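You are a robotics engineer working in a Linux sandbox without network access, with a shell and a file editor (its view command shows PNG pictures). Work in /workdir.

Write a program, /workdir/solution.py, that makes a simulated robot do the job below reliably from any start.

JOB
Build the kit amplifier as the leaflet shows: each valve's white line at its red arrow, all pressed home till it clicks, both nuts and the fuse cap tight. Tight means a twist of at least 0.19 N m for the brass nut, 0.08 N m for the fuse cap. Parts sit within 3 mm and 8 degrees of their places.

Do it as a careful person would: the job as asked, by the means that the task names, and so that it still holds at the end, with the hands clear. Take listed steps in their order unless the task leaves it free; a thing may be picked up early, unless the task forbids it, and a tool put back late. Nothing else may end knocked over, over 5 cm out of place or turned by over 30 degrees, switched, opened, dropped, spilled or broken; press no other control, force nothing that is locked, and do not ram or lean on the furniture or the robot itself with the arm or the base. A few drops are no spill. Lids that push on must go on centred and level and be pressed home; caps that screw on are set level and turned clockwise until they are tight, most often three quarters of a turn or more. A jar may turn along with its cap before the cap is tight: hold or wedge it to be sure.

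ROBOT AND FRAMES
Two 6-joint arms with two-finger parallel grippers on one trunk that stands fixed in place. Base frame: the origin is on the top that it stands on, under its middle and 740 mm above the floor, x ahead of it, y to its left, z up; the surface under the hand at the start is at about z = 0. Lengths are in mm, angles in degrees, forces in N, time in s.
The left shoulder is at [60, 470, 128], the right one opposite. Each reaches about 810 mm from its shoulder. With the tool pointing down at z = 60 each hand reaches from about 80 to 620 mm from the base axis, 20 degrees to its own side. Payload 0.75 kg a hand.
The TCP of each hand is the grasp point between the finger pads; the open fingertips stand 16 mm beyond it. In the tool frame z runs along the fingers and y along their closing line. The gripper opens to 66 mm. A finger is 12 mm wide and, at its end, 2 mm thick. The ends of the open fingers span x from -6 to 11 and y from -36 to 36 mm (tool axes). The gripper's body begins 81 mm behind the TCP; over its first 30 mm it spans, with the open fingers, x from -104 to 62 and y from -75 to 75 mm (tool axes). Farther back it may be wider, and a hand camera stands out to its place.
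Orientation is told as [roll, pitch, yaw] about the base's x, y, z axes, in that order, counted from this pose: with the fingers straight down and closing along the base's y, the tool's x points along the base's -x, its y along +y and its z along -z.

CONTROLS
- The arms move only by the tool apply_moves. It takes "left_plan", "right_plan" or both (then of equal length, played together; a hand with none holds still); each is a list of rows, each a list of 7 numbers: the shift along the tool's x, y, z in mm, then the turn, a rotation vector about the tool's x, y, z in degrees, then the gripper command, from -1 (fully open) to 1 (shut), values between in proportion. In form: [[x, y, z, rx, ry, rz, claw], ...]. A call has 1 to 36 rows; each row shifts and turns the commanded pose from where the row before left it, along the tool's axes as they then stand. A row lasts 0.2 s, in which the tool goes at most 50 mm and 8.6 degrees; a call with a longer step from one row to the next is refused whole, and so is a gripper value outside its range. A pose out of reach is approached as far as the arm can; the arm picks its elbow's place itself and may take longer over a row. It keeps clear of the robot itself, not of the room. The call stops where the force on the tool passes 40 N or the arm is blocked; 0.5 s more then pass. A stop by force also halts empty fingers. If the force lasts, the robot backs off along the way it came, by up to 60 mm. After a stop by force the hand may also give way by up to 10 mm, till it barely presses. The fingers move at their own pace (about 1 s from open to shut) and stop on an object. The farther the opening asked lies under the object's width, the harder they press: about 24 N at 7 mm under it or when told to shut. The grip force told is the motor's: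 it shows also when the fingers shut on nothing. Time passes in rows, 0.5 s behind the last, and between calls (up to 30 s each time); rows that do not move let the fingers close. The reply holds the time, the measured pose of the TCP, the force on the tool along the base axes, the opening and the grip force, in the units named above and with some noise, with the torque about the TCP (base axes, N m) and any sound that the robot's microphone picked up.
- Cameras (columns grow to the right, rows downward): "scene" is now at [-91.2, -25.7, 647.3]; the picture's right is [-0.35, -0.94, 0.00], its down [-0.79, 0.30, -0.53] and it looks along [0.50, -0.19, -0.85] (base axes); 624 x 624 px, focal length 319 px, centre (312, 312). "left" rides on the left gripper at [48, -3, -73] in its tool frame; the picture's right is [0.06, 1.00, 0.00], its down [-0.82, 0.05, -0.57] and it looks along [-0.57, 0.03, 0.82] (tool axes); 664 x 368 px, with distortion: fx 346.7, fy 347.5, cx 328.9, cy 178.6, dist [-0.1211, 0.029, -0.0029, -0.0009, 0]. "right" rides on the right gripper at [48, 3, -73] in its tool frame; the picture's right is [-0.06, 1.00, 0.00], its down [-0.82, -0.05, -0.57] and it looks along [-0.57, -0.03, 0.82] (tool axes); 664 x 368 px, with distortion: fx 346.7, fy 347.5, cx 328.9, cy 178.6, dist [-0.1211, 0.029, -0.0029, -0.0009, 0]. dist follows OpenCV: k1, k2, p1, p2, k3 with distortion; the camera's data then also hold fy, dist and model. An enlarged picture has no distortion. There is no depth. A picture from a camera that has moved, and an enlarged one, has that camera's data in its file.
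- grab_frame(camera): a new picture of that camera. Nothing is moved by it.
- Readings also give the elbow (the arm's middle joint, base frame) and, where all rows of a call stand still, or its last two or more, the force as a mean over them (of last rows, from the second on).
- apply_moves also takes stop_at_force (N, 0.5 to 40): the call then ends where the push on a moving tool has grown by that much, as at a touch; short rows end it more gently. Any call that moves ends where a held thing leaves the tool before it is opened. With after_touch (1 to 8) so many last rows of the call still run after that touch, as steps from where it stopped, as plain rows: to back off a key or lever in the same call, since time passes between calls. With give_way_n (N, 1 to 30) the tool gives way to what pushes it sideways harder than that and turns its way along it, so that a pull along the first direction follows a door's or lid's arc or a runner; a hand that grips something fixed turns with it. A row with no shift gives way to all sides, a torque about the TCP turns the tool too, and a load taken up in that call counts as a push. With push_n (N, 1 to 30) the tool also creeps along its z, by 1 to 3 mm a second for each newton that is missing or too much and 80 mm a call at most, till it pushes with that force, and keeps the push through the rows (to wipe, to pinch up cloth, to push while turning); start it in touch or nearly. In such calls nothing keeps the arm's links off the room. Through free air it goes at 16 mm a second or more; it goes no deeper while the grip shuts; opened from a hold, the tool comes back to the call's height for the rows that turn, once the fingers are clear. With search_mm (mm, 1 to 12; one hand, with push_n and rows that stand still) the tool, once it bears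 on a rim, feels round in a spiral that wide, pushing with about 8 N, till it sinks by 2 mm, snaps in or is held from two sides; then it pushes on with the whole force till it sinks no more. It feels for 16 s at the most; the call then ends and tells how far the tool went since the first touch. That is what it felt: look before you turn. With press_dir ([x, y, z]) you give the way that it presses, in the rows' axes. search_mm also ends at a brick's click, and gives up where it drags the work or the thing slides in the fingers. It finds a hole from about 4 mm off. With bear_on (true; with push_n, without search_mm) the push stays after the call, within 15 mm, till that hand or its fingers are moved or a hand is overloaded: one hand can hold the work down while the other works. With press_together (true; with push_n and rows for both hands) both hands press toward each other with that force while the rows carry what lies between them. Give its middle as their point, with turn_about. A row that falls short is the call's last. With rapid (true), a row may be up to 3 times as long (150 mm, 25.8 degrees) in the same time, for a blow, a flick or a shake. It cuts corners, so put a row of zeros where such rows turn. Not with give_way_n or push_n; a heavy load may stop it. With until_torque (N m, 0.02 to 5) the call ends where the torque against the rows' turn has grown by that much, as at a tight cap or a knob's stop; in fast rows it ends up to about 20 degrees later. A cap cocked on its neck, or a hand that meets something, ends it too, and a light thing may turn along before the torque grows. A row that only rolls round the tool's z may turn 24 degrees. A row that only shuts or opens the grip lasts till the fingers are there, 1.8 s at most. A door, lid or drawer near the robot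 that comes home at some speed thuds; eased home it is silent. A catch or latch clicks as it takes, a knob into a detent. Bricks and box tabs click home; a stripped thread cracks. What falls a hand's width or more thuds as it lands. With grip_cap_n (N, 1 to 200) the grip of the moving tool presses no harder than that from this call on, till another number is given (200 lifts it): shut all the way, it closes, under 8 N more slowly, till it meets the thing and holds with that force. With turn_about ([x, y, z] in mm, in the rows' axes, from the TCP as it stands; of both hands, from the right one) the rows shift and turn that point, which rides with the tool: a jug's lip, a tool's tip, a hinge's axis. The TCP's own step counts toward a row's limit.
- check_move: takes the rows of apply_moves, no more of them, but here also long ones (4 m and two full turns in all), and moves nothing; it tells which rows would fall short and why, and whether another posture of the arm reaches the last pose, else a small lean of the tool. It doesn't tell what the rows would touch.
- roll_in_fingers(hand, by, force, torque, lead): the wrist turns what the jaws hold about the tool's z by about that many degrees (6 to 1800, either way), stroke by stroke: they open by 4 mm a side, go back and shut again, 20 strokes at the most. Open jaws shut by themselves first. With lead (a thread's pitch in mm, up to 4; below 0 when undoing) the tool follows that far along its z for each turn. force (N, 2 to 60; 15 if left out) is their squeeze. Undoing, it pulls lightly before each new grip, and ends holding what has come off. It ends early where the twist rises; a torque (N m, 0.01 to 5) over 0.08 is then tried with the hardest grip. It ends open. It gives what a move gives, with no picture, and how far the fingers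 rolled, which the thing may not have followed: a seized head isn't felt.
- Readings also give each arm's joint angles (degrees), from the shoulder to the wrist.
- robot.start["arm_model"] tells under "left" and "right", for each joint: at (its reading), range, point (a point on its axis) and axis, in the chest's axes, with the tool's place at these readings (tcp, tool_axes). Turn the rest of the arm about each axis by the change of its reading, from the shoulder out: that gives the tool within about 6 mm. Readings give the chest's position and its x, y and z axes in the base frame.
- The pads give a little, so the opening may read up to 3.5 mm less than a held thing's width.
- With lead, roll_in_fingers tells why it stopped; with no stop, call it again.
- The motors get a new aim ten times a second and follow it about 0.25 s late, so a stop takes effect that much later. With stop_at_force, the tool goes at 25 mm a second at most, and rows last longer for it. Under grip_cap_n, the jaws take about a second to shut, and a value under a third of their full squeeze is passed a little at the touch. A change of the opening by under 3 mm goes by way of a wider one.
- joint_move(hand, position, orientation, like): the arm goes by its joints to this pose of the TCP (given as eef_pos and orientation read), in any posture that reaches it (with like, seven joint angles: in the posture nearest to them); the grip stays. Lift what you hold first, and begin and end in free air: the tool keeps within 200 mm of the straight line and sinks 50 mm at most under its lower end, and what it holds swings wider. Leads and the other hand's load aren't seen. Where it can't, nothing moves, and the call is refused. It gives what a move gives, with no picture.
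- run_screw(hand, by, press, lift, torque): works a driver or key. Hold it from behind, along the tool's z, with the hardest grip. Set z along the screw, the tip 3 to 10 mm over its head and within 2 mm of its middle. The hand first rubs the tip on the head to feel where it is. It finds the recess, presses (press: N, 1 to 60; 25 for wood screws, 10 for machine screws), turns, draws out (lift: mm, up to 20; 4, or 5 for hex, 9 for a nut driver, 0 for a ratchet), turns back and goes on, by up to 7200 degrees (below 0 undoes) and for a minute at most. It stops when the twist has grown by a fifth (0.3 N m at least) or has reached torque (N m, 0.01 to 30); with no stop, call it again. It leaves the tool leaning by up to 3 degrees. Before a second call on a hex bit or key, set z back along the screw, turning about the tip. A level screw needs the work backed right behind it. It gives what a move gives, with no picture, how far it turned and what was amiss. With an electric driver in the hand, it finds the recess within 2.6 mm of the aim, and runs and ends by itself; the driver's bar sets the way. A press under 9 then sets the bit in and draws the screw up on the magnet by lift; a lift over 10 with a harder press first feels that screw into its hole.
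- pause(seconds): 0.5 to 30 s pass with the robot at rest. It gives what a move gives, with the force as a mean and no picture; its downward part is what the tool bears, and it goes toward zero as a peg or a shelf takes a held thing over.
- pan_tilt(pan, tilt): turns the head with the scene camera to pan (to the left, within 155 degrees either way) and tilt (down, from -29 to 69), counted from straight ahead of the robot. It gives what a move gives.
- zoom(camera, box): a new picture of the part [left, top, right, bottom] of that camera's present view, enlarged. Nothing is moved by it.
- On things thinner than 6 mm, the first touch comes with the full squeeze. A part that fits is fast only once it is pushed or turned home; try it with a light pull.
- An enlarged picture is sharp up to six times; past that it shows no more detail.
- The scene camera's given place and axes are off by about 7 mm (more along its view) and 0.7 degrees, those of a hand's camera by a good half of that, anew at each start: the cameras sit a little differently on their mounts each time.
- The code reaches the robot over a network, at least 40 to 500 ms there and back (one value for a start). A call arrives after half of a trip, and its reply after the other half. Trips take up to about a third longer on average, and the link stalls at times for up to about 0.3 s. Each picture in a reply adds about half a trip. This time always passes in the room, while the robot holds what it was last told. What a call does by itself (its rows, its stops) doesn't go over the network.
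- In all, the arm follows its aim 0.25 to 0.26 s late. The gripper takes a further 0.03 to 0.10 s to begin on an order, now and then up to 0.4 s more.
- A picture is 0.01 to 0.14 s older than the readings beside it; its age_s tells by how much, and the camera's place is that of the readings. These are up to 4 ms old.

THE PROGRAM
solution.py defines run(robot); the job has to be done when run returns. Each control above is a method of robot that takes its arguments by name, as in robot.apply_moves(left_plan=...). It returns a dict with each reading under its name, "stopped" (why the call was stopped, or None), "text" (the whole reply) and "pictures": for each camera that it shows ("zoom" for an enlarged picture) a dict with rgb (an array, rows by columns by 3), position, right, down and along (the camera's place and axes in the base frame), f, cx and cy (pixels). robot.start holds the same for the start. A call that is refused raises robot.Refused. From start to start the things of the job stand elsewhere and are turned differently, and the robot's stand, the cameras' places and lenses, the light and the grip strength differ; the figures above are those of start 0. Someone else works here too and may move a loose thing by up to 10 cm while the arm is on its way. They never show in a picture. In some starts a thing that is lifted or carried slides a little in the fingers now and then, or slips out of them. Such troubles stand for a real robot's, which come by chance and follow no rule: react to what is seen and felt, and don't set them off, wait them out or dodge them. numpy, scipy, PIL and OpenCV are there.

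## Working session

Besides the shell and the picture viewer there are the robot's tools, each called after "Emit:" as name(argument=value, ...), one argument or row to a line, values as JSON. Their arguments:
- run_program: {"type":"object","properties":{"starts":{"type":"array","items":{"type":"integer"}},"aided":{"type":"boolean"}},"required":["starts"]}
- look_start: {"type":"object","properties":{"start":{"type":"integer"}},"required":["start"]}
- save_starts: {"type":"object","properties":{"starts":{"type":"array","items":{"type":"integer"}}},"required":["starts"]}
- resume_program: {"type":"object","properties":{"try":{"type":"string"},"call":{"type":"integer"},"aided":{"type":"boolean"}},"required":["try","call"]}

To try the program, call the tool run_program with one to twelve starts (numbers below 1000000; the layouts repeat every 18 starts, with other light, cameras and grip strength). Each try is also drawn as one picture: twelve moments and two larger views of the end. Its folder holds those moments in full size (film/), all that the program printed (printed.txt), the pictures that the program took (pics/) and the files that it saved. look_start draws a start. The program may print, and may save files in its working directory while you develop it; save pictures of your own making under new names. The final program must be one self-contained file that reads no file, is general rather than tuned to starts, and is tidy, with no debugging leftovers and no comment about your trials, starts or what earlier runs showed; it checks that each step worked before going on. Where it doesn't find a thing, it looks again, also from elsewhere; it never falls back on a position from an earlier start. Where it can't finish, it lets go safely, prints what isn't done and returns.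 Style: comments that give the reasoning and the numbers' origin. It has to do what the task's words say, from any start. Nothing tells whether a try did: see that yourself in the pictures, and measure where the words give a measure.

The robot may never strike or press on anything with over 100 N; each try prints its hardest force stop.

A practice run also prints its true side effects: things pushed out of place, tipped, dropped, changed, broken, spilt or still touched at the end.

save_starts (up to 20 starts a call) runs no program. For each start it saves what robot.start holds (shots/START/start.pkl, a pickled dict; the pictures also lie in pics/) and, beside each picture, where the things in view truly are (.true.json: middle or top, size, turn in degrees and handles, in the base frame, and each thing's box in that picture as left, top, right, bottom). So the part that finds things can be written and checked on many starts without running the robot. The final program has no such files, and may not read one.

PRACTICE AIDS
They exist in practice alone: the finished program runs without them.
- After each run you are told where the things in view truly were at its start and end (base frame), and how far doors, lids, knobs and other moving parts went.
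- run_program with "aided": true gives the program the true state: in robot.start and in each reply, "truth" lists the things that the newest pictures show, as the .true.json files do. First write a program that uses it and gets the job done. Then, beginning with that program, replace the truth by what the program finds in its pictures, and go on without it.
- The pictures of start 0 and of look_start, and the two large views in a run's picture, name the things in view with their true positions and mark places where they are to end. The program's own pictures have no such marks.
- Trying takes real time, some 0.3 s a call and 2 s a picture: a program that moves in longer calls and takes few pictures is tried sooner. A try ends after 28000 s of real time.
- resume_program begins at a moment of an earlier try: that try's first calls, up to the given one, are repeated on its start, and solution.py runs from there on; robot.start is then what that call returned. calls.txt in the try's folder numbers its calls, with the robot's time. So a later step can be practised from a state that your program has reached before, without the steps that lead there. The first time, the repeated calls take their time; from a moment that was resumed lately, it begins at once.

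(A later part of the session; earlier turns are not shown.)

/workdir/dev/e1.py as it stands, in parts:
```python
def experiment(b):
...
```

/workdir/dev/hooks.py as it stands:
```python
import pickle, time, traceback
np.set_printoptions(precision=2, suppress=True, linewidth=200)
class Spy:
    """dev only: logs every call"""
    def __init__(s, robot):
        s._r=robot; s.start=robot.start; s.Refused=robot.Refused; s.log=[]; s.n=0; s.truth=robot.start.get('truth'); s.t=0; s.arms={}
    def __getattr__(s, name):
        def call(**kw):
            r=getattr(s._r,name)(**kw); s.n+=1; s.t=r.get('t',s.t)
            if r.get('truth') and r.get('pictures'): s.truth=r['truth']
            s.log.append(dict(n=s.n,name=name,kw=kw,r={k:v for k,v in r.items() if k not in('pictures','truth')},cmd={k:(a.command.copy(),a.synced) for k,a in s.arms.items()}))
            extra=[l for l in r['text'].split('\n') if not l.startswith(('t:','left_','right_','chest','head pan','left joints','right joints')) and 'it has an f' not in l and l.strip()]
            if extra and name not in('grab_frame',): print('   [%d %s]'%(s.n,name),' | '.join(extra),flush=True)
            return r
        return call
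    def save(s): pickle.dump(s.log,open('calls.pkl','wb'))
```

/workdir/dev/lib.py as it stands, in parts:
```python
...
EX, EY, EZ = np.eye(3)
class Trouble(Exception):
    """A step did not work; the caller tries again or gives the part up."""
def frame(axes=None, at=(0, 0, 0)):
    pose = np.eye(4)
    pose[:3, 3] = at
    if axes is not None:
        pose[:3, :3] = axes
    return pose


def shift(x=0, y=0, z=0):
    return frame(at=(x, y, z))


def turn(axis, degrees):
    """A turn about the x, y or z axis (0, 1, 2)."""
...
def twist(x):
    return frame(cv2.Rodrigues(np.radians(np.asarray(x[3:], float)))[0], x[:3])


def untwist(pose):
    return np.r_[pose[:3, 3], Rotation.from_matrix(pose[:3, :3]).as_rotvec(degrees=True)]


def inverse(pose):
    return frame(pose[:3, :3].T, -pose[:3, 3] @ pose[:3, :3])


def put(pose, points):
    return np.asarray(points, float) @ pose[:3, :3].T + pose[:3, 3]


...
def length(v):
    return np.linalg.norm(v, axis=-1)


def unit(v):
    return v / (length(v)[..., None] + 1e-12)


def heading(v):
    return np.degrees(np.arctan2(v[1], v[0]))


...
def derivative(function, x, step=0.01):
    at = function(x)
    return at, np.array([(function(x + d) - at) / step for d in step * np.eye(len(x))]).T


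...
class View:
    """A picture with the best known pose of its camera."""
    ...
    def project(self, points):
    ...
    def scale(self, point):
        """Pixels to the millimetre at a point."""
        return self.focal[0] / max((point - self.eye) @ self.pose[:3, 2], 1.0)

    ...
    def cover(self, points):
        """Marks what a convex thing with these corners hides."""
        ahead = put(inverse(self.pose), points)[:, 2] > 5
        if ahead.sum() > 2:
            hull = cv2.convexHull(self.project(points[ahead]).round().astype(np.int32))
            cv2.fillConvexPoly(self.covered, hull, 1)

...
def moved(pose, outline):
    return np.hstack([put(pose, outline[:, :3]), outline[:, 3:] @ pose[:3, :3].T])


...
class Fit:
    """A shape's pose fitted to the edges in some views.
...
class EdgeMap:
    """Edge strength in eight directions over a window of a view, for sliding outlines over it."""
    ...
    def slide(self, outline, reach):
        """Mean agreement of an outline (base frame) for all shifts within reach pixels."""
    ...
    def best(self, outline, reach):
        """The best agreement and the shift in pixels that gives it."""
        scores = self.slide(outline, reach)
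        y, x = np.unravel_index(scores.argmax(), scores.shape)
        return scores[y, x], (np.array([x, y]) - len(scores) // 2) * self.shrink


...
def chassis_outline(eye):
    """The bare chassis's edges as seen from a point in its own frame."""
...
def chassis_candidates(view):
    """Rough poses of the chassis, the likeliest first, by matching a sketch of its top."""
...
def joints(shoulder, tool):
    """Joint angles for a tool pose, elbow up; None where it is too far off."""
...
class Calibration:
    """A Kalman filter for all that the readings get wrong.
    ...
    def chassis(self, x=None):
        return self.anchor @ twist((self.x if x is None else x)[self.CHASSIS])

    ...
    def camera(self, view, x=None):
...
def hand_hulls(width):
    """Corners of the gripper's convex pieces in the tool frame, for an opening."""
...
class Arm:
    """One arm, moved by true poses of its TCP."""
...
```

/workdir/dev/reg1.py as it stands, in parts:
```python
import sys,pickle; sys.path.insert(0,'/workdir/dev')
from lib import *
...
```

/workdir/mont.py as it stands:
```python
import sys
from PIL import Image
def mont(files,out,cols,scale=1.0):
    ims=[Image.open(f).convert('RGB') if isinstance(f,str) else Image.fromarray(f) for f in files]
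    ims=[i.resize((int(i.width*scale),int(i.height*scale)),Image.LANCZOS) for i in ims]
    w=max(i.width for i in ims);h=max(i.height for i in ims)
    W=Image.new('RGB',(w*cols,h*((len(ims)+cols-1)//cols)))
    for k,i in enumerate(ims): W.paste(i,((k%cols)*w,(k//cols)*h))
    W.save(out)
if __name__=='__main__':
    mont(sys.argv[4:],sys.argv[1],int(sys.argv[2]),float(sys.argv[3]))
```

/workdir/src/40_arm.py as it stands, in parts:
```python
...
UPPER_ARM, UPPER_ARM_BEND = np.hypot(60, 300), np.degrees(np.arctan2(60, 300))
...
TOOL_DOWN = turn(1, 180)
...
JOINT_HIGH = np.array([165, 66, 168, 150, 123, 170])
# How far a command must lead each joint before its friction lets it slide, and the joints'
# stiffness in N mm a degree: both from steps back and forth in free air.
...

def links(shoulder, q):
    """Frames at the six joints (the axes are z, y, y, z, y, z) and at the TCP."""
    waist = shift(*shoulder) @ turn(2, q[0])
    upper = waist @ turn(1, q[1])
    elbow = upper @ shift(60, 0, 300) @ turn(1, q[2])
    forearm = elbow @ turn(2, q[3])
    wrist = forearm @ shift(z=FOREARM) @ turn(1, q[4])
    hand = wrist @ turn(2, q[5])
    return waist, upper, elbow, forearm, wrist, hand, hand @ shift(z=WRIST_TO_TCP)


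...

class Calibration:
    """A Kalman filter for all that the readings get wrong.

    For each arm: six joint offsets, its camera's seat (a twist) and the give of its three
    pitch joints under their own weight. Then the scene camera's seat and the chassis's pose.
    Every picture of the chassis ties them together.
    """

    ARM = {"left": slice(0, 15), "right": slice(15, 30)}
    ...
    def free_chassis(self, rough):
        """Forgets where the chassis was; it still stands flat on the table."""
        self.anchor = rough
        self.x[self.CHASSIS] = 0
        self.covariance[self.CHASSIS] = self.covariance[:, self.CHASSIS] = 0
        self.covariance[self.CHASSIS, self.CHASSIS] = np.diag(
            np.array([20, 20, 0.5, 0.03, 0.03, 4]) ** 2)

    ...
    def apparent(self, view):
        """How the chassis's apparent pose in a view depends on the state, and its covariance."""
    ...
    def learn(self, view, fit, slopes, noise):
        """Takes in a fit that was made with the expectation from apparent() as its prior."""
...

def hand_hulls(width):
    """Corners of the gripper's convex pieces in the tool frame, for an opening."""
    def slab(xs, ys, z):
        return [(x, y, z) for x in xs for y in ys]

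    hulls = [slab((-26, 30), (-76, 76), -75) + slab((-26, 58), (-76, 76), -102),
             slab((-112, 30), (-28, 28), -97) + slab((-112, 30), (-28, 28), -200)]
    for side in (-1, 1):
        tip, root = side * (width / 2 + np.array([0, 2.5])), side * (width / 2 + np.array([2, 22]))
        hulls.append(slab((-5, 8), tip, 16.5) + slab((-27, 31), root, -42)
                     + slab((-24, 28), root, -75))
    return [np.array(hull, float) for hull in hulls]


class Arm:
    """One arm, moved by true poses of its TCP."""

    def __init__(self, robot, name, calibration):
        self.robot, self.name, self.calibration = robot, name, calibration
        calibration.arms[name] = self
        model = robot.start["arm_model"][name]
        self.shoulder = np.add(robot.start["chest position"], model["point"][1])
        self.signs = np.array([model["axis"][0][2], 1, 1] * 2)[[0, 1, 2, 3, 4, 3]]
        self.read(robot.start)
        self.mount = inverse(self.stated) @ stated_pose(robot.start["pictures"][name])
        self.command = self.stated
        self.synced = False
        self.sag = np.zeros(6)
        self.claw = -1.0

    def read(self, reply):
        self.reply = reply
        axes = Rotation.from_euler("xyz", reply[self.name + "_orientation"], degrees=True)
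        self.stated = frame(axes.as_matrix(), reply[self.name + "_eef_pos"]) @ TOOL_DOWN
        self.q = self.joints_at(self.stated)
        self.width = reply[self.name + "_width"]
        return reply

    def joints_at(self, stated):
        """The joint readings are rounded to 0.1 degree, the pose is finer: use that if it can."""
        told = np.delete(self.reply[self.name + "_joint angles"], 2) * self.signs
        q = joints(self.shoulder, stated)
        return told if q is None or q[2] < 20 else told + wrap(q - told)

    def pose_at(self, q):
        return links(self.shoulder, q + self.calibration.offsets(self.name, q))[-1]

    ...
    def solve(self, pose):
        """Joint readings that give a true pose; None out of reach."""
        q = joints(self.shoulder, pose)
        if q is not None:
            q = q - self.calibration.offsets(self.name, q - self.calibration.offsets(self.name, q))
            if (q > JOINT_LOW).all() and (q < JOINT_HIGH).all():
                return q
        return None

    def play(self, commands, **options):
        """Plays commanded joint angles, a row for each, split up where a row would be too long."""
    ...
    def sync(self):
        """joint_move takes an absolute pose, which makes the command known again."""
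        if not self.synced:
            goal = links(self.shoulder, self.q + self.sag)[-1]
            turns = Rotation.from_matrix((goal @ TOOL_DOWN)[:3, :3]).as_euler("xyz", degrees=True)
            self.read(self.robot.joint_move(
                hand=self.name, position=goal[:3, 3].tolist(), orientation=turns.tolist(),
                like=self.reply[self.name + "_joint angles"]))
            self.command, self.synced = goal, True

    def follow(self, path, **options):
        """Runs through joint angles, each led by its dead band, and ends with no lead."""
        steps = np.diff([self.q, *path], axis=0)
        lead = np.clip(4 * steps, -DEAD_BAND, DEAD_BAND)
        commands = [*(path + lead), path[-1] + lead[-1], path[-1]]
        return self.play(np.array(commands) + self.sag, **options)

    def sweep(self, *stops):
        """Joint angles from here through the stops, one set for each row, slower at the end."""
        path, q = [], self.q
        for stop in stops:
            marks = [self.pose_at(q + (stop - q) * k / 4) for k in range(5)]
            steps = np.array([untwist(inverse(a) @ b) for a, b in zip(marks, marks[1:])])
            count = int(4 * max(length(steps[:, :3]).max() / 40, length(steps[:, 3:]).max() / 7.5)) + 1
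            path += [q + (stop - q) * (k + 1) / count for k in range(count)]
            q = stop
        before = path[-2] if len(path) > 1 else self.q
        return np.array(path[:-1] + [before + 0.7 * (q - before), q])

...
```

```bash
cd /workdir; cat > dev/ba2.py <<'E'
import sys,pickle,json; sys.path.insert(0,'/workdir/dev')
from lib import *
from scipy.optimize import least_squares
np.set_printoptions(precision=2, suppress=True, linewidth=200)
class R0: pass
for S in (6,7,16):
    pics=pickle.load(open(f'/workdir/runs/007_start{S}/pics.pkl','rb'))
    rb=R0(); rb.start=pickle.load(open(f'/workdir/shots/{S}/start.pkl','rb'))
    cal=Calibration(); arms={n:Arm(rb,n,cal) for n in('left','right')}
    t=json.load(open(f'/workdir/shots/{S}/pics/000_scene.true.json'))['things'][0]
    cal.anchor=shift(t['centre'][0],t['centre'][1])@turn(2,t['yaw'])
    obs=[]
    for p in pics[1:]:
        v=View(p['p'],p['cam']); v.pose=p['pose']
        if v.camera!='scene': a=arms[v.camera]; v.joints=joints(a.shoulder,v.stated@inverse(a.mount))
        for k,(T,w) in p['tool'].items():
            if v.camera in('scene',k):
                for h in hand_hulls(w)[(0 if v.camera=='scene' else 2):]: v.cover(put(T,h))
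        f=Fit([v],lambda v,p: chassis_outline(put(inverse(p),v.eye)),p['chassis'],[50]*3+[20]*3,(3,2,2,2))
        back=inverse(f.pose)@v.pose
        _,loose=derivative(lambda x: untwist(back@twist(x)@inverse(back)),np.zeros(6))
        C=f.covariance+loose@np.diag(np.array([.25]*3+[.05]*3)**2)@loose.T
        obs.append((v,inverse(v.pose)@f.pose,np.linalg.cholesky(np.linalg.inv(C)).T))
    sg=np.sqrt(np.diag(cal.covariance))
    for fix in(20,0.3):
        sg[36:]=[fix,fix,.5,.03,.03,fix]
        def res(x): return np.r_[np.concatenate([W@untwist(inverse(cal.chassis(x))@cal.camera(v,x)@seen) for v,seen,W in obs]),x/sg]
        r=least_squares(res,np.zeros(42)); print(S,fix,'chi2 obs %.1f prior %.1f'%((r.fun[:-42]**2).sum(),(r.fun[-42:]**2).sum()),'n',len(r.fun)-42,'chassis',r.x[36:],'scene',r.x[30:36]); print(r.x[:30].reshape(2,15))
E
OPENBLAS_NUM_THREADS=1 python3 dev/ba2.py
```

```text
6 20 chi2 obs 42.3 prior 14.2 n 66 chassis [ 4.78  6.19  0.03 -0.02 -0.01 -0.15] scene [ 2.6  -0.31 12.47 -0.07  0.43 -0.2 ]
[[ 0.44  0.93 -0.51 -2.21 -1.86 -1.67 -0.07  0.89  3.07 -0.04  0.05 -0.02 -0.09  0.02 -0.02]
 [ 0.72  0.44  0.01 -3.63 -0.79  1.71  2.16  0.95  4.28  0.18 -0.33 -0.22 -0.04 -0.14 -0.19]]
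6 0.3 chi2 obs 74.7 prior 29.0 n 66 chassis [ 0.3   0.45  0.07 -0.05  0.01 -0.12] scene [-1.18  4.27  9.41 -0.12  0.39 -0.22]
[[ 0.01 -1.17  1.02 -2.24 -1.82 -2.11 -0.46 -1.62  5.41 -0.05  0.05 -0.03  0.71 -0.31  0.23]
 [ 1.59  0.73 -0.38 -3.56 -0.63  2.54  3.42  0.76  4.77  0.2  -0.36 -0.23 -0.14 -0.13 -0.05]]
7 20 chi2 obs 18.4 prior 15.0 n 66 chassis [-1.43  3.06 -0.01  0.01  0.01  0.11] scene [-0.27  4.47 -5.37  0.27 -0.02 -0.15]
[[ 0.67 -0.44 -0.05 -0.53  0.43 -3.52  0.56 -0.13 -0.47  0.26 -0.27 -0.31  0.14 -0.12 -0.02]
 [-1.29 -0.33  0.67  3.36 -0.74  4.07  2.25 -2.49 -3.14 -0.1  -0.41 -0.2   0.16 -0.08 -0.13]]
7 0.3 chi2 obs 22.1 prior 19.9 n 66 chassis [-0.11  0.2  -0.   -0.    0.    0.04] scene [ 0.52  6.75 -6.81  0.25  0.02 -0.1 ]
[[ 0.32 -0.51 -0.06 -0.54  0.48 -3.79  0.24 -0.34 -0.23  0.26 -0.27 -0.31  0.18 -0.13  0.05]
 [-1.09 -1.2   1.26  3.37 -0.68  4.33  2.6  -3.57 -2.11 -0.09 -0.42 -0.21  0.52 -0.23  0.05]]
16 20 chi2 obs 23.4 prior 13.9 n 66 chassis [-0.71  1.61  0.01  0.   -0.02  0.2 ] scene [-6.91 -1.1  -9.65 -0.24  0.02 -0.82]
[[ 0.35 -0.44 -0.22  0.15  1.55 -0.44 -2.74 -3.09  0.86 -0.2  -0.41 -0.25  0.1   0.02  0.02]
 [-0.7  -0.57  0.29  2.72 -0.1   0.51 -0.38 -2.01 -4.03 -0.1  -0.01  0.01  0.18 -0.18  0.14]]
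16 0.3 chi2 obs 25.5 prior 14.4 n 66 chassis [-0.04  0.11 -0.   -0.   -0.03  0.11] scene [-6.03 -1.63 -9.29 -0.23  0.07 -0.74]
[[ 0.36  0.14 -0.61  0.14  1.54 -0.34 -2.64 -2.44  0.29 -0.2  -0.41 -0.25 -0.13  0.09 -0.03]
 [-0.84 -0.91  0.57  2.71 -0.1   0.47 -0.45 -2.28 -3.84 -0.09 -0.01  0.01  0.32 -0.25  0.19]]
```

```bash
cd /workdir
python3 - <<'E'
import json,glob
ab={'amplifier chassis':'CH','output transformer':'T','brass nut':'N','plug-in capacitor':'C','rectifier valve':'R','small valve':'s','valve shield':'sh','power valve':'P','fuse':'f','fuse cap':'fc'}
for s in range(18):
    d={}
    for f in glob.glob(f'shots/{s}/pics/*.true.json'):
        for t in json.load(open(f))['things']: d[(t['name'],tuple(t['centre']))]=t
    print(s,' '.join('%s(%d,%d%s)'%(ab.get(t['name'],t['name']),*t['centre'][:2],(',y%d'%t['yaw'] if 'chassis' in t['name'] else ',L%d'%t['tilt'] if t['tilt']>5 else '')) for t in sorted(d.values(),key=lambda t:t['name'])))
E
```

```text
0 CH(218,-177,y2) N(249,-5) N(121,102) f(310,-571) fc(207,-534) T(380,12) T(463,97) C(493,181) C(156,-23) P(451,-423) P(517,-609) R(435,-365) s(306,-335) s(358,-515,L63) sh(363,-315) sh(176,-310)
1 CH(215,-124,y-79) N(129,82) N(140,129) f(310,-471) fc(200,-397) T(374,289) T(444,17) C(448,134) C(518,142) P(388,-245) P(395,-471) R(479,-404,L87) s(279,-357) s(310,-405) sh(405,-135) sh(332,-569)
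2 CH(310,-20,y-90) N(65,111) N(262,213) f(310,-371) fc(138,-238) T(376,278) T(113,209) C(144,-84) C(242,329) P(517,-281) P(536,-388) R(322,-277,L82) s(310,-239) s(249,-389,L90) sh(128,-188) sh(491,-212)
3 CH(310,-20,y-90) N(113,34) N(173,163) fc(151,-246) T(509,338) T(63,165) C(159,212) C(102,255) pointer knob(385,196) P(560,-259) P(476,-469) R(447,-355) s(356,-199,L90) s(310,-305) sh(237,-240) sh(395,-465)
4 CH(267,-21,y-87) N(119,55) N(182,322) fc(-9,-243) T(150,235) T(273,344) C(93,-94) C(321,193) pointer knob(335,277) P(345,-239) P(185,-347) R(440,-292,L87) s(260,-239) s(260,-305) sh(408,9) sh(228,-448)
5 CH(267,-23,y-16) N(105,147) N(24,256) f(310,-371) fc(194,-290) T(376,413) T(498,314) C(370,202) C(504,180) P(344,-177,L91) P(490,-450) R(434,-320) s(283,-183,L90) s(358,-329,L63) sh(208,-496) sh(48,-275)
6 CH(250,-67,y-88) N(169,138) N(169,232) fc(209,-486) T(424,224) T(330,169) C(399,94) C(89,130) pointer knob(89,326) P(412,-335) P(296,-501) R(498,-351) s(260,-289) s(308,-379,L63) sh(146,-369) sh(4,-130)
7 CH(303,-8,y-90) N(54,147) N(205,210) f(310,-371) fc(217,-332) T(93,88) T(512,348) C(117,9) C(227,386) P(455,-229) P(395,-371) R(525,-282) s(285,-205) s(357,-267,L64) sh(206,-451) sh(449,-127)
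8 CH(333,-22,y-92) N(181,75) N(68,212) fc(156,-364) T(103,87) T(387,202) C(408,330) C(162,338,L90) pointer knob(551,224) P(395,-239) P(432,-408) R(497,-326) s(310,-239) s(364,-314) sh(139,-28) sh(266,-435)
9 CH(310,-70,y-90) N(81,-3) N(374,163) f(310,-421) fc(197,-424) T(37,200) T(170,-100) C(460,50) C(457,-164) P(357,-277) P(473,-471) R(528,-367) s(310,-289) s(310,-355) sh(455,-286) sh(422,-504)
10 CH(285,-74,y-99) N(113,119) N(4,167) fc(178,-389) T(370,245) T(298,392) C(203,267) C(509,138) pointer knob(395,162) P(410,-309) P(457,-437) R(345,-355) s(260,-289) s(105,-238) sh(89,-360) sh(298,-480)
11 CH(211,-126,y86) N(70,78) N(118,84) fc(135,-575) T(409,32) T(393,124) C(113,230) C(334,303) pointer knob(219,186) P(395,-339) P(565,-407) R(395,-405) s(253,-333) s(349,-447,L90) sh(366,-200) sh(432,-238)
12 CH(219,-170,y-178) N(193,79) N(91,201) fc(179,-445) T(406,74) T(332,302) C(387,-31) C(108,252) pointer knob(399,258) P(493,-330,L91) P(435,-478) R(483,-382,L87) s(416,-252) s(310,-405) sh(320,9) sh(179,-354)
13 CH(297,-33,y-87) N(217,183) N(21,191) f(310,-371) fc(256,-397) T(445,49) T(263,360) C(99,13) C(392,246) P(457,-192) P(536,-384) R(475,-280) s(310,-239) s(235,-317) sh(84,-205) sh(148,-119)
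14 CH(310,-70,y-90) N(109,-19) N(186,162) fc(173,-413) T(123,-109) T(414,222) C(120,116) C(92,175) pointer knob(212,231) P(359,-272) P(466,-480) R(546,-289) s(310,-289) s(310,-355) sh(230,-522) sh(168,-329)
15 CH(320,-4,y-90) N(220,204) N(81,251) f(310,-371) fc(44,-314) T(136,78) T(426,244) C(462,-69) C(57,304) P(395,-239) P(446,-420) R(481,-298,L87) s(164,-138) s(256,-378,L90) sh(236,-414) sh(122,-209)
16 CH(259,-37,y-2) N(244,114) N(202,181) f(310,-371) fc(273,-453) T(290,350) T(97,230) C(435,165) C(363,416) P(352,-181) P(474,-355) R(395,-305) s(194,-223) s(286,-180) sh(87,-288) sh(206,-497)
17 CH(296,-81,y5) N(113,83) N(190,72) fc(259,-410) T(257,123) T(419,107) C(245,290) C(330,78) pointer knob(437,316) P(493,-344) P(355,-394) R(434,-306) s(310,-239) s(310,-305) sh(167,-271) sh(259,-277)
```

Emit:
look_start(
  start=13,
)

```text
t: 0.0
left_eef_pos: [314.0, 161.7, 231.1]
left_orientation: [0.9, 0.8, -0.2]
left_wrist_force: [-0.5, 0.5, 0.0]
left_moment: [0.01, -0.02, 0.03]
left_width: 66.0
left_gripper_force: 0.0
left_joint angles: [50.5, 8.7, 0.0, 78.4, 0.0, 94.2, 50.2]
left_elbow: [124.0, 387.8, 412.0]
right_eef_pos: [316.9, -154.0, 230.9]
right_orientation: [-0.9, 0.8, 0.5]
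right_wrist_force: [0.2, -0.9, -0.9]
right_moment: [-0.02, -0.01, 0.01]
right_width: 65.8
right_gripper_force: 0.1
right_joint angles: [50.9, 10.3, 0.0, 76.3, 0.1, 94.7, 50.3]
right_elbow: [131.4, -384.9, 410.6]
chest position: [0.1, -0.0, 128.0]
chest axes: [[1.0, 0.0004, 0.0], [-0.0004, 1.0, 0.0], [0.0, 0.0, 1.0]]
head pan, tilt: [1.0, 60.5]
pictures: runs/008_start13/pics/000_scene.png, runs/008_start13/pics/000_right.png, runs/008_start13/pics/000_left.png
```

```bash
cd /workdir; python3 mont.py tmp/a.png 1 1.6 runs/008_start13/pics/000_scene.png; ls runs/008_start13 runs/008_start13/pics
```

```text
runs/008_start13:
pics

runs/008_start13/pics:
000_left.json
000_left.png
000_right.json
000_right.png
000_scene.json
000_scene.png
```

View /workdir/tmp/a.png

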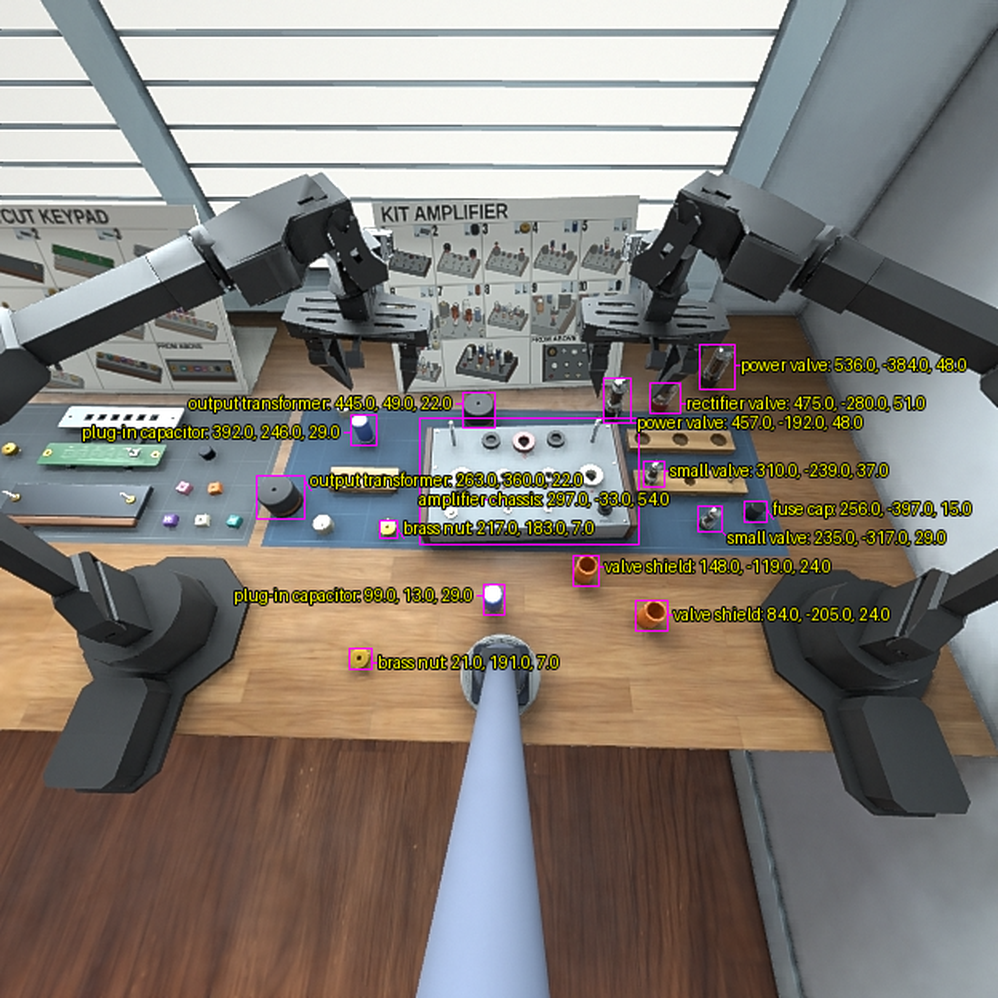

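```bash
cd /workdir; python3 - <<'E'
import pickle,sys
from mont import mont
import cv2,numpy as np
P=pickle.load(open('runs/007_start7/pics.pkl','rb'))
a=P[1]['p']['rgb'][170:470]; 
ims=[cv2.resize(a,None,fx=2.1,fy=2.1,interpolation=cv2.INTER_CUBIC),cv2.resize(P[4]['p']['rgb'],None,fx=2,fy=2,interpolation=cv2.INTER_CUBIC)]
mont(ims,'tmp/a.png',1)
E
```

```text
(no output)
```

View /workdir/tmp/a.png

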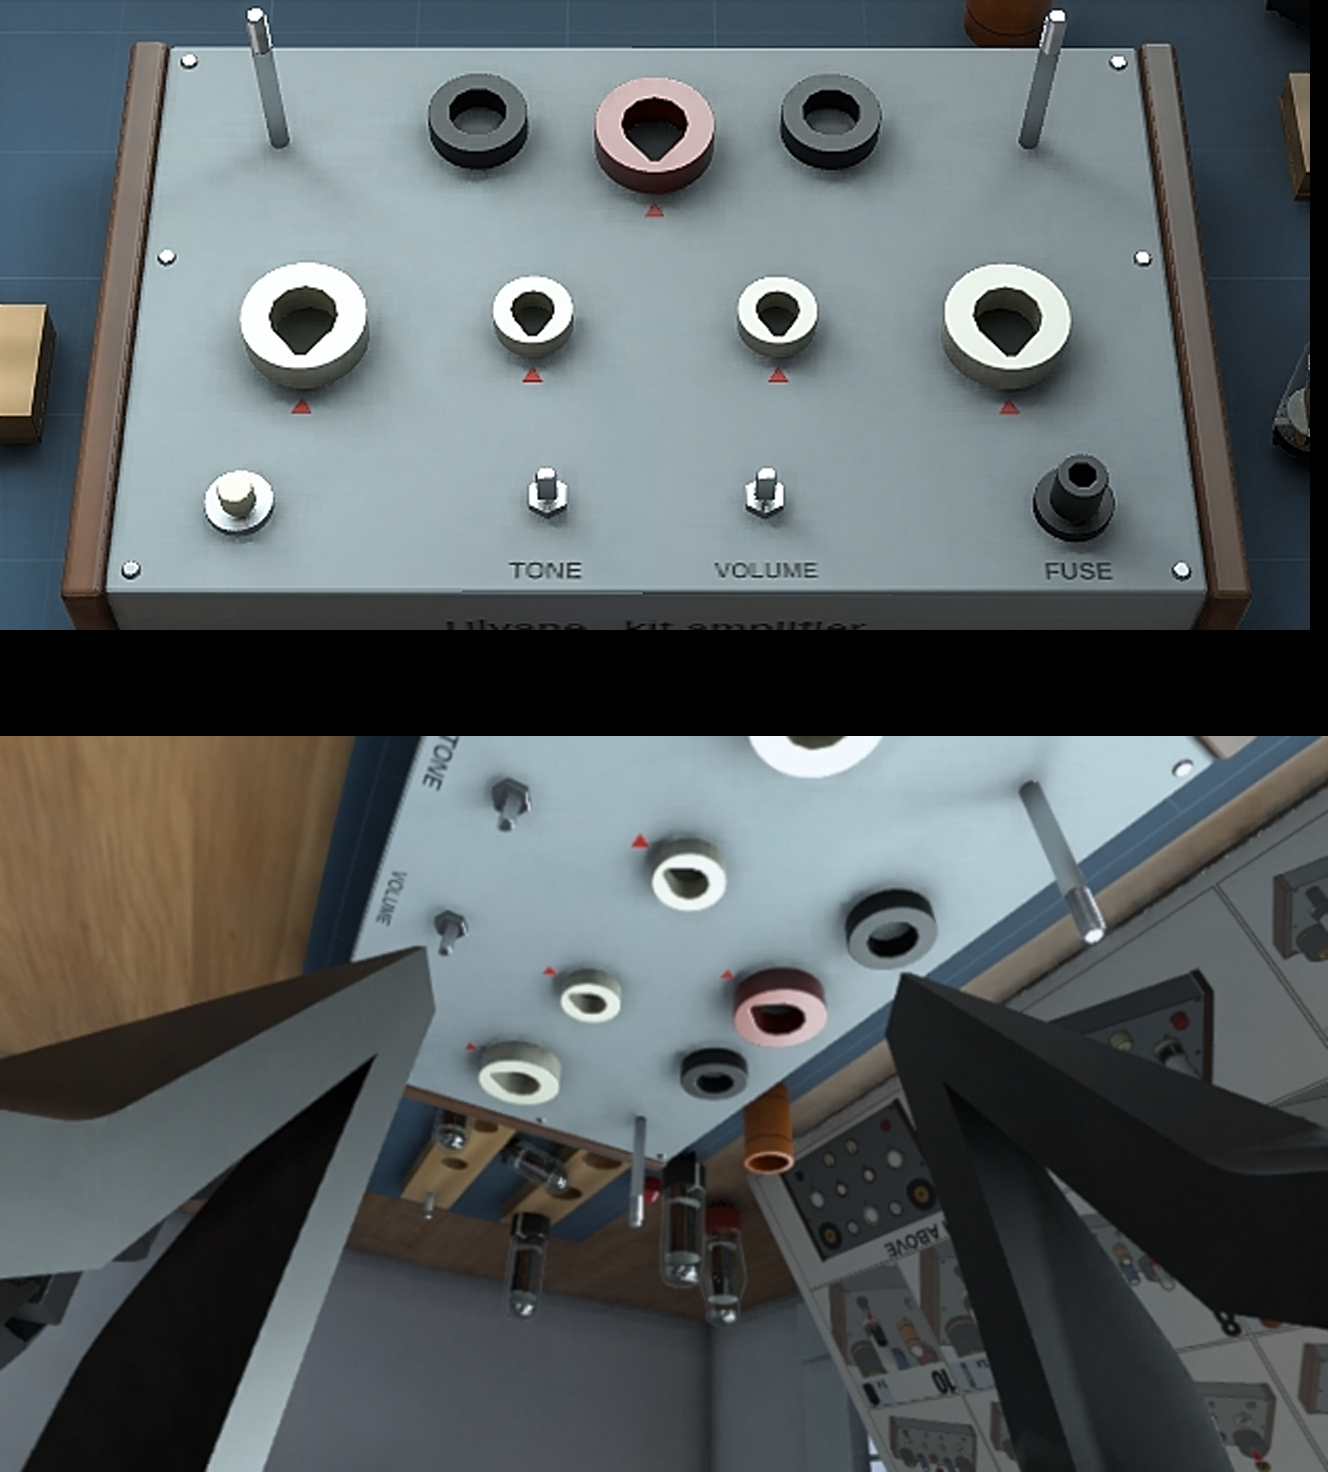

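```bash
cd /workdir; python3 - <<'E'
s=open('src/40_arm.py').read()
a=s.index("# How far a command must lead"); b=s.index("def links")
s=s[:a]+"\n\n"+s[b:]
s=s.replace('''class Calibration:''','''def slack(q):
    """How far a command must lie from each joint to hold it up, and how much farther to make it
    slide against its friction: both from steps back and forth in free air."""
    upper, fore = np.sin(np.radians([q[1] + UPPER_ARM_BEND, q[1] + q[2]]))
    return (np.array([0, -1.1 * upper - 0.55 * fore, -0.55 * fore, 0, 0.05, 0]),
            np.array([0.15, 0.35 + 0.55 * max(upper, 0), 0.5, 0.15, 0.15, 0.2]))


class Calibration:''')
a=s.index("def hand_hulls"); b=s.index("class Arm:")
s=s[:a]+'''def hand_pieces(width):
    """The gripper's convex pieces, the fingers first: rectangles (x, x, y, y, z) in the tool frame."""
    fingers = [[(-6, 7, s * width / 2, s * (width / 2 + 2.5), 16.5),
                (-27, 31, s * (width / 2 + 2), s * (width / 2 + 21), -45),
                (-23, 23, s * (width / 2 + 3), s * (width / 2 + 24), -75)] for s in (-1, 1)]
    body = [(-26, 26, -76, 76, -75, -102), (26, 60, -13, 13, -68, -110),
            (-112, 30, -28, 28, -97, -140), (-36, 36, -36, 36, -140, -235)]
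    return [np.array(piece, float) for piece in
            fingers + [[box[:5], box[:4] + box[5:]] for box in body]]


def corners(piece):
    return piece[:, [[0, 2, 4], [0, 3, 4], [1, 3, 4], [1, 2, 4]]].reshape(-1, 3)


def hand_points(width):
    """Points all over the gripper's surface, densest on the fingers."""
    points = []
    for number, piece in enumerate(hand_pieces(width)):
        step = 6 if number < 2 else 14
        for a, b in zip(piece, piece[1:]):
            for share in np.linspace(0, 1, int(abs(b[4] - a[4]) / step) + 2):
                x0, x1, y0, y1, z = a + share * (b - a)
                x, y = np.meshgrid(np.linspace(x0, x1, int(abs(x1 - x0) / step) + 2),
                                   np.linspace(y0, y1, int(abs(y1 - y0) / step) + 2))
                outer = (x == x0) | (x == x1) | (y == y0) | (y == y1) | (share == 0)
                points.append(np.stack([x, y, 0 * x + z], -1)[outer])
    return np.vstack(points)


'''+s[b:]
s=s.replace("        self.sag = np.zeros(6)\n","        self.bias = np.zeros(6)\n")
s=s.replace("goal = links(self.shoulder, self.q + self.sag)[-1]","goal = links(self.shoulder, self.resting(self.q))[-1]")
a=s.index("    def follow"); b=s.index("    def sweep")
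s=s[:a]+'''    def resting(self, q):
        """The command under which the joints stay at q."""
        return q + slack(q)[0] + self.bias

    def leading(self, path):
        """Commands that take the joints along a path, each just far enough ahead to slide."""
        steps = np.diff([self.q, *path], axis=0)
        return [self.resting(q) + slack(q)[1] * np.tanh(step / 0.06) for q, step in zip(path, steps)]

    def follow(self, path, **options):
        """Runs along a path and takes the lead back at its end, or the joints would creep on."""
        self.sync()
        commands = self.leading(path)
        return self.play(commands + [commands[-1], self.resting(path[-1])], **options)

    def settle(self, goal, within=0.5, point=(0, 0, 0)):
        """Nudges the joints till a point of the tool frame is so near to where the goal puts it.

        Errors in height count half. What is left after a nudge is learnt as a bias.
        """
        q = self.solve(goal)
        for nudges in range(6):
            miss = length((put(self.pose, point) - put(goal, point)) * (1, 1, 0.5))
            if miss < within and length(untwist(inverse(goal) @ self.pose)[3:]) < 1.2 * within:
                break
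            if nudges < 5:
                self.bias = np.clip(self.bias + 0.5 * (q - self.q), -1, 1)
                self.follow([q])
        return miss

'''+s[b:]
s=s.replace("MARK","")
open('src/40_arm.py','w').write(s)
E
cat > src/50_room.py <<'E'


# ---------------------------------------------------------------------------------------------
# Keeping clear of things
# ---------------------------------------------------------------------------------------------

AMPLE = 20.0


class Solid:
    """A box or a drum that stands on the xy plane of a pose."""

    def __init__(self, pose, height, radius=0.0, half=(0, 0)):
        self.back = inverse(pose @ shift(z=height / 2))
        self.half, self.radius = np.array([*half, height / 2]), radius
        extent = abs(pose[:3, :3]) @ (self.half + (radius, radius, 0))
        middle = put(pose, height / 2 * EZ)
        self.low, self.high = middle - extent, middle + extent

    def gap(self, points):
        out = abs(put(self.back, points)) - self.half
        side = length(np.maximum(out[:, :2], 0)) + np.minimum(out[:, :2].max(1), 0) - self.radius
        out = np.stack([side, out[:, 2]], 1)
        return length(np.maximum(out, 0)) + np.minimum(out.max(1), 0)


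def clearances(solids, poses, points):
    """For each pose, how near its points come to the table or a solid (AMPLE at the most)."""
    poses = np.asarray(poses)
    placed = points @ poses[:, :3, :3].transpose(0, 2, 1) + poses[:, None, :3, 3]
    least = np.minimum(placed[..., 2].min(1), AMPLE)
    owner, placed = np.repeat(np.arange(len(poses)), len(points)), placed.reshape(-1, 3)
    low, high = placed.min(0) - AMPLE, placed.max(0) + AMPLE
    for solid in solids:
        if (solid.low < high).all() and (solid.high > low).all():
            near = np.flatnonzero(placed[:, 2] < solid.high[2] + AMPLE)
            for axis in range(2):
                along = placed[near, axis]
                near = near[(along > solid.low[axis] - AMPLE) & (along < solid.high[axis] + AMPLE)]
            np.minimum.at(least, owner[near], solid.gap(placed[near]))
    return least


def lifted(pose, height):
    return shift(z=height) @ pose


def route(arm, goal, solids, points, wanted=12.0):
    """Joint angles to pass on the way to a tool pose: up, across and down, as low as is clear.

    Near its ends the way need be no clearer than the ends themselves.
    """
    def overhead(pose, level):
        """Straight up as far as the arm reaches, then inward to the level."""
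        stops, inward = [], unit((arm.shoulder - pose[:3, 3]) * (1, 1, 0))
        while pose[2, 3] < level - 1:
            pose = lifted(pose, min(25, level - pose[2, 3]))
            for _ in range(25):
                q = arm.solve(pose)
                if q is not None:
                    stops.append(q)
                    break
                pose = shift(*(4 * inward)) @ pose
        return stops

    def shortfall(stops):
        poses = [start]
        for a, b in zip([arm.q] + stops, stops):
            count = int(abs(b - a) @ (0.6, 0.6, 0.5, 0.3, 0.3, 0.12)) + 1
            poses += [arm.pose_at(a + (b - a) * (k + 1) / count) for k in range(count)]
        gaps = clearances(solids, poses, points)
        away = np.array([[length(p[:3, 3] - end[:3, 3]) for end in (start, goal)] for p in poses])
        needed = np.minimum((gaps[[0, -1]] - 1 + 0.05 * away).min(1), wanted)
        return (needed - gaps).max()

    start, end = arm.pose, arm.solve(goal)
    if end is None:
        raise Trouble("out of reach")
    options = []
    for tucked in (False, True):
        for level in (0, 110, 150, 190, 230, 270, 310):
            ups, downs = overhead(start, level), overhead(goal, level)[::-1] + [end]
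            middle = []
            if tucked:
                # The arm folds before it swings round, which keeps it off the far things.
                folded = np.array([0, -15, 110, 0, 85, 0])
                middle = [folded + q * (1, 0, 0, 0, 0, 1) for q in ([arm.q, *ups][-1], downs[0])]
            options.append((shortfall(ups + middle + downs), ups + middle + downs))
            if options[-1][0] <= 0:
                return options[-1][1]
    missing, stops = min(options, key=lambda option: option[0])
    if missing > wanted - 4:
        raise Trouble("no clear way")
    return stops
E
cat > dev/e_base.py <<'E'
def down(at,yaw,pitch=0): return shift(*at)@turn(2,yaw)@turn(1,pitch)@TOOL_DOWN
class B:
    def __init__(s,robot):
        s.robot=robot; s.cal=Calibration(); s.arms={n:Arm(robot,n,s.cal) for n in('left','right')}; robot.arms=s.arms; s.pics=[]; s.note=None
    def look(s,cam,at=None,half=None,tag=None):
        if at is None: p=s.robot.grab_frame(camera=cam)['pictures'][cam]
        else:
            v=View(s.robot.start['pictures'][cam],cam) if cam!='scene' else s.overview
            if cam!='scene': a=s.arms[cam]; v.joints=a.q
            v.pose=s.cal.camera(v); u=v.project(at); w=max(half*v.scale(at),26)*v.size/v.size.min(); w=np.minimum(w,v.size/2); u=np.clip(u,w,v.size-w)
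            p=s.robot.zoom(camera=cam,box=[*map(float,u-w),*map(float,u+w)])['pictures']['zoom']
        v=View(p,cam)
        if cam!='scene': a=s.arms[cam]; v.joints=a.joints_at(v.stated@inverse(a.mount))
        v.pose=s.cal.camera(v)
        for a in s.arms.values():
            if cam in('scene',a.name):
                for h in hand_pieces(a.width)[:(9 if cam=='scene' else 2)]: v.cover(put(a.pose,corners(h)))
        s.pics.append(dict(n=s.robot.n,p=p,cam=cam,pose=v.pose,tag=tag,chassis=s.cal.chassis(),tool={k:(a.pose,a.width) for k,a in s.arms.items()},truth=s.robot.truth,note=s.note,q={k:a.q for k,a in s.arms.items()}))
        return v
    def see(s,v,wide=False):
        out=lambda v,p: chassis_outline(put(inverse(p),v.eye))
        sl,no,ex=s.cal.apparent(v); guess=start=s.cal.chassis()
        if wide:
            em=EdgeMap(v,v.size/2,v.size.max()/2+20,2); best=[]
            for yaw in (-6,-3,0,3,6):
                p=guess@turn(2,yaw); sc,d=em.best(moved(p,out(v,p)),70); best.append((sc,d,p))
            sc,d,p=max(best,key=lambda b:b[0]); start=v.pose@twist(np.r_[0,0,0,np.degrees(d[::-1]/v.focal*(-1,1)),0])@inverse(v.pose)@p
        f=Fit([v],out,guess,ex,(8,6,4,3,2,2) if wide else (4,3,2,2),start)
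        print('see',v.camera,'%.2f'%f.support,f.count,untwist(inverse(guess)@f.pose),flush=True)
        if f.support>.5: s.cal.learn(v,f,sl,no); s.pics[-1]['pose']=v.pose; s.pics[-1]['chassis']=s.cal.chassis()
        return f
    def go(s,a,*poses):
        qs=[a.solve(p) for p in poses]; assert all(q is not None for q in qs),[untwist(p) for p in poses]
        a.sync(); return a.follow(a.sweep(*qs))
    def park(s,a):
        p=a.pose.copy(); p[2,3]=max(p[2,3],230)
        s.go(a,*([p] if a.solve(p) is not None else []),down((300,a.shoulder[1],280),0))
    def setup(s,names=('left','right'),truth=False):
        for a in s.arms.values(): s.park(a)
        s.robot.pan_tilt(pan=0,tilt=60); s.overview=v=s.look('scene')
        s.cal.free_chassis(chassis_candidates(v)[0])
        if truth:
            t=[t for t in s.robot.truth if 'chassis' in t['name']][0]; s.cal.free_chassis(shift(*t['centre'][:2])@turn(2,t['yaw']))
            s.cal.covariance[[36,37,41],[36,37,41]]=.3**2
        s.see(s.look('scene',put(s.cal.chassis(),50*EZ),190),True)
        for n in names:
            a=s.arms[n]; c=s.cal.chassis()[:3,3]; az=heading(c-a.shoulder)
            for i,(dy,pitch,z,back) in enumerate(((0,0,220,90),(60,0,190,70),(0,-25,190,110),(-60,0,190,70),(0,15,200,70))):
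                P=c-put(turn(2,az+dy),back*EX); d=P[:2]-a.shoulder[:2]; P[:2]=a.shoulder[:2]+unit(d)*min(length(d),470); P[2]=z
                s.go(a,down(P,az+dy,pitch)); s.see(s.look(n),i<3)
            s.park(a)
        print('chassis',untwist(s.cal.chassis())); print(s.cal.x[:30].reshape(2,15))
def run(robot):
    robot=Spy(robot); b=B(robot); T=time.time()
    try: experiment(b)
    except Exception: traceback.print_exc(file=sys.stdout)
    robot.save(); pickle.dump(b.pics,open('pics.pkl','wb')); print('real',time.time()-T,'sim',robot.t); print('.\n'*1000)
E
sed -i 's/^import pickle, time, traceback/import pickle, time, traceback, sys/' dev/hooks.py
python3 - <<'E'
import pickle
L=pickle.load(open('/workdir/runs/006_start12/log.pkl','rb'))
for e in L:
    if e.get('truth'): print(type(e['truth']),e['truth'][:2] if isinstance(e['truth'],list) else e['truth']); break
names=set()
for s in range(6):
  for e in pickle.load(open(f'/workdir/runs/005_start{s}/log.pkl','rb')):
    for t in e.get('truth') or []: names.add((t['name'],tuple(t['size'])))
print(names)
E
```

```text
<class 'list'> [{'name': 'amplifier chassis', 'centre': [219.0, -170.0, 54.0], 'size': [324.0, 194.0, 108.0], 'yaw': -178.0, 'tilt': 0, 'foot_top_z': [0.0, 108.0]}, {'name': 'output transformer', 'centre': [406.0, 74.0, 22.0], 'size': [52.0, 52.0, 44.0], 'yaw': -143.0, 'tilt': 0, 'foot_top_z': [0.0, 44.0]}]
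{('plug-in capacitor', (28.0, 28.0, 58.0)), ('output transformer', (52.0, 52.0, 44.0)), ('valve shield', (27.0, 27.0, 48.0)), ('pointer knob', (28.0, 28.0, 19.0)), ('small valve', (21.0, 21.0, 57.0)), ('power valve', (32.0, 32.0, 95.0)), ('fuse cap', (22.0, 22.0, 30.0)), ('rectifier valve', (37.0, 37.0, 102.0)), ('amplifier chassis', (324.0, 194.0, 108.0)), ('brass nut', (24.0, 24.0, 13.0)), ('fuse', (6.0, 6.0, 32.0))}
```

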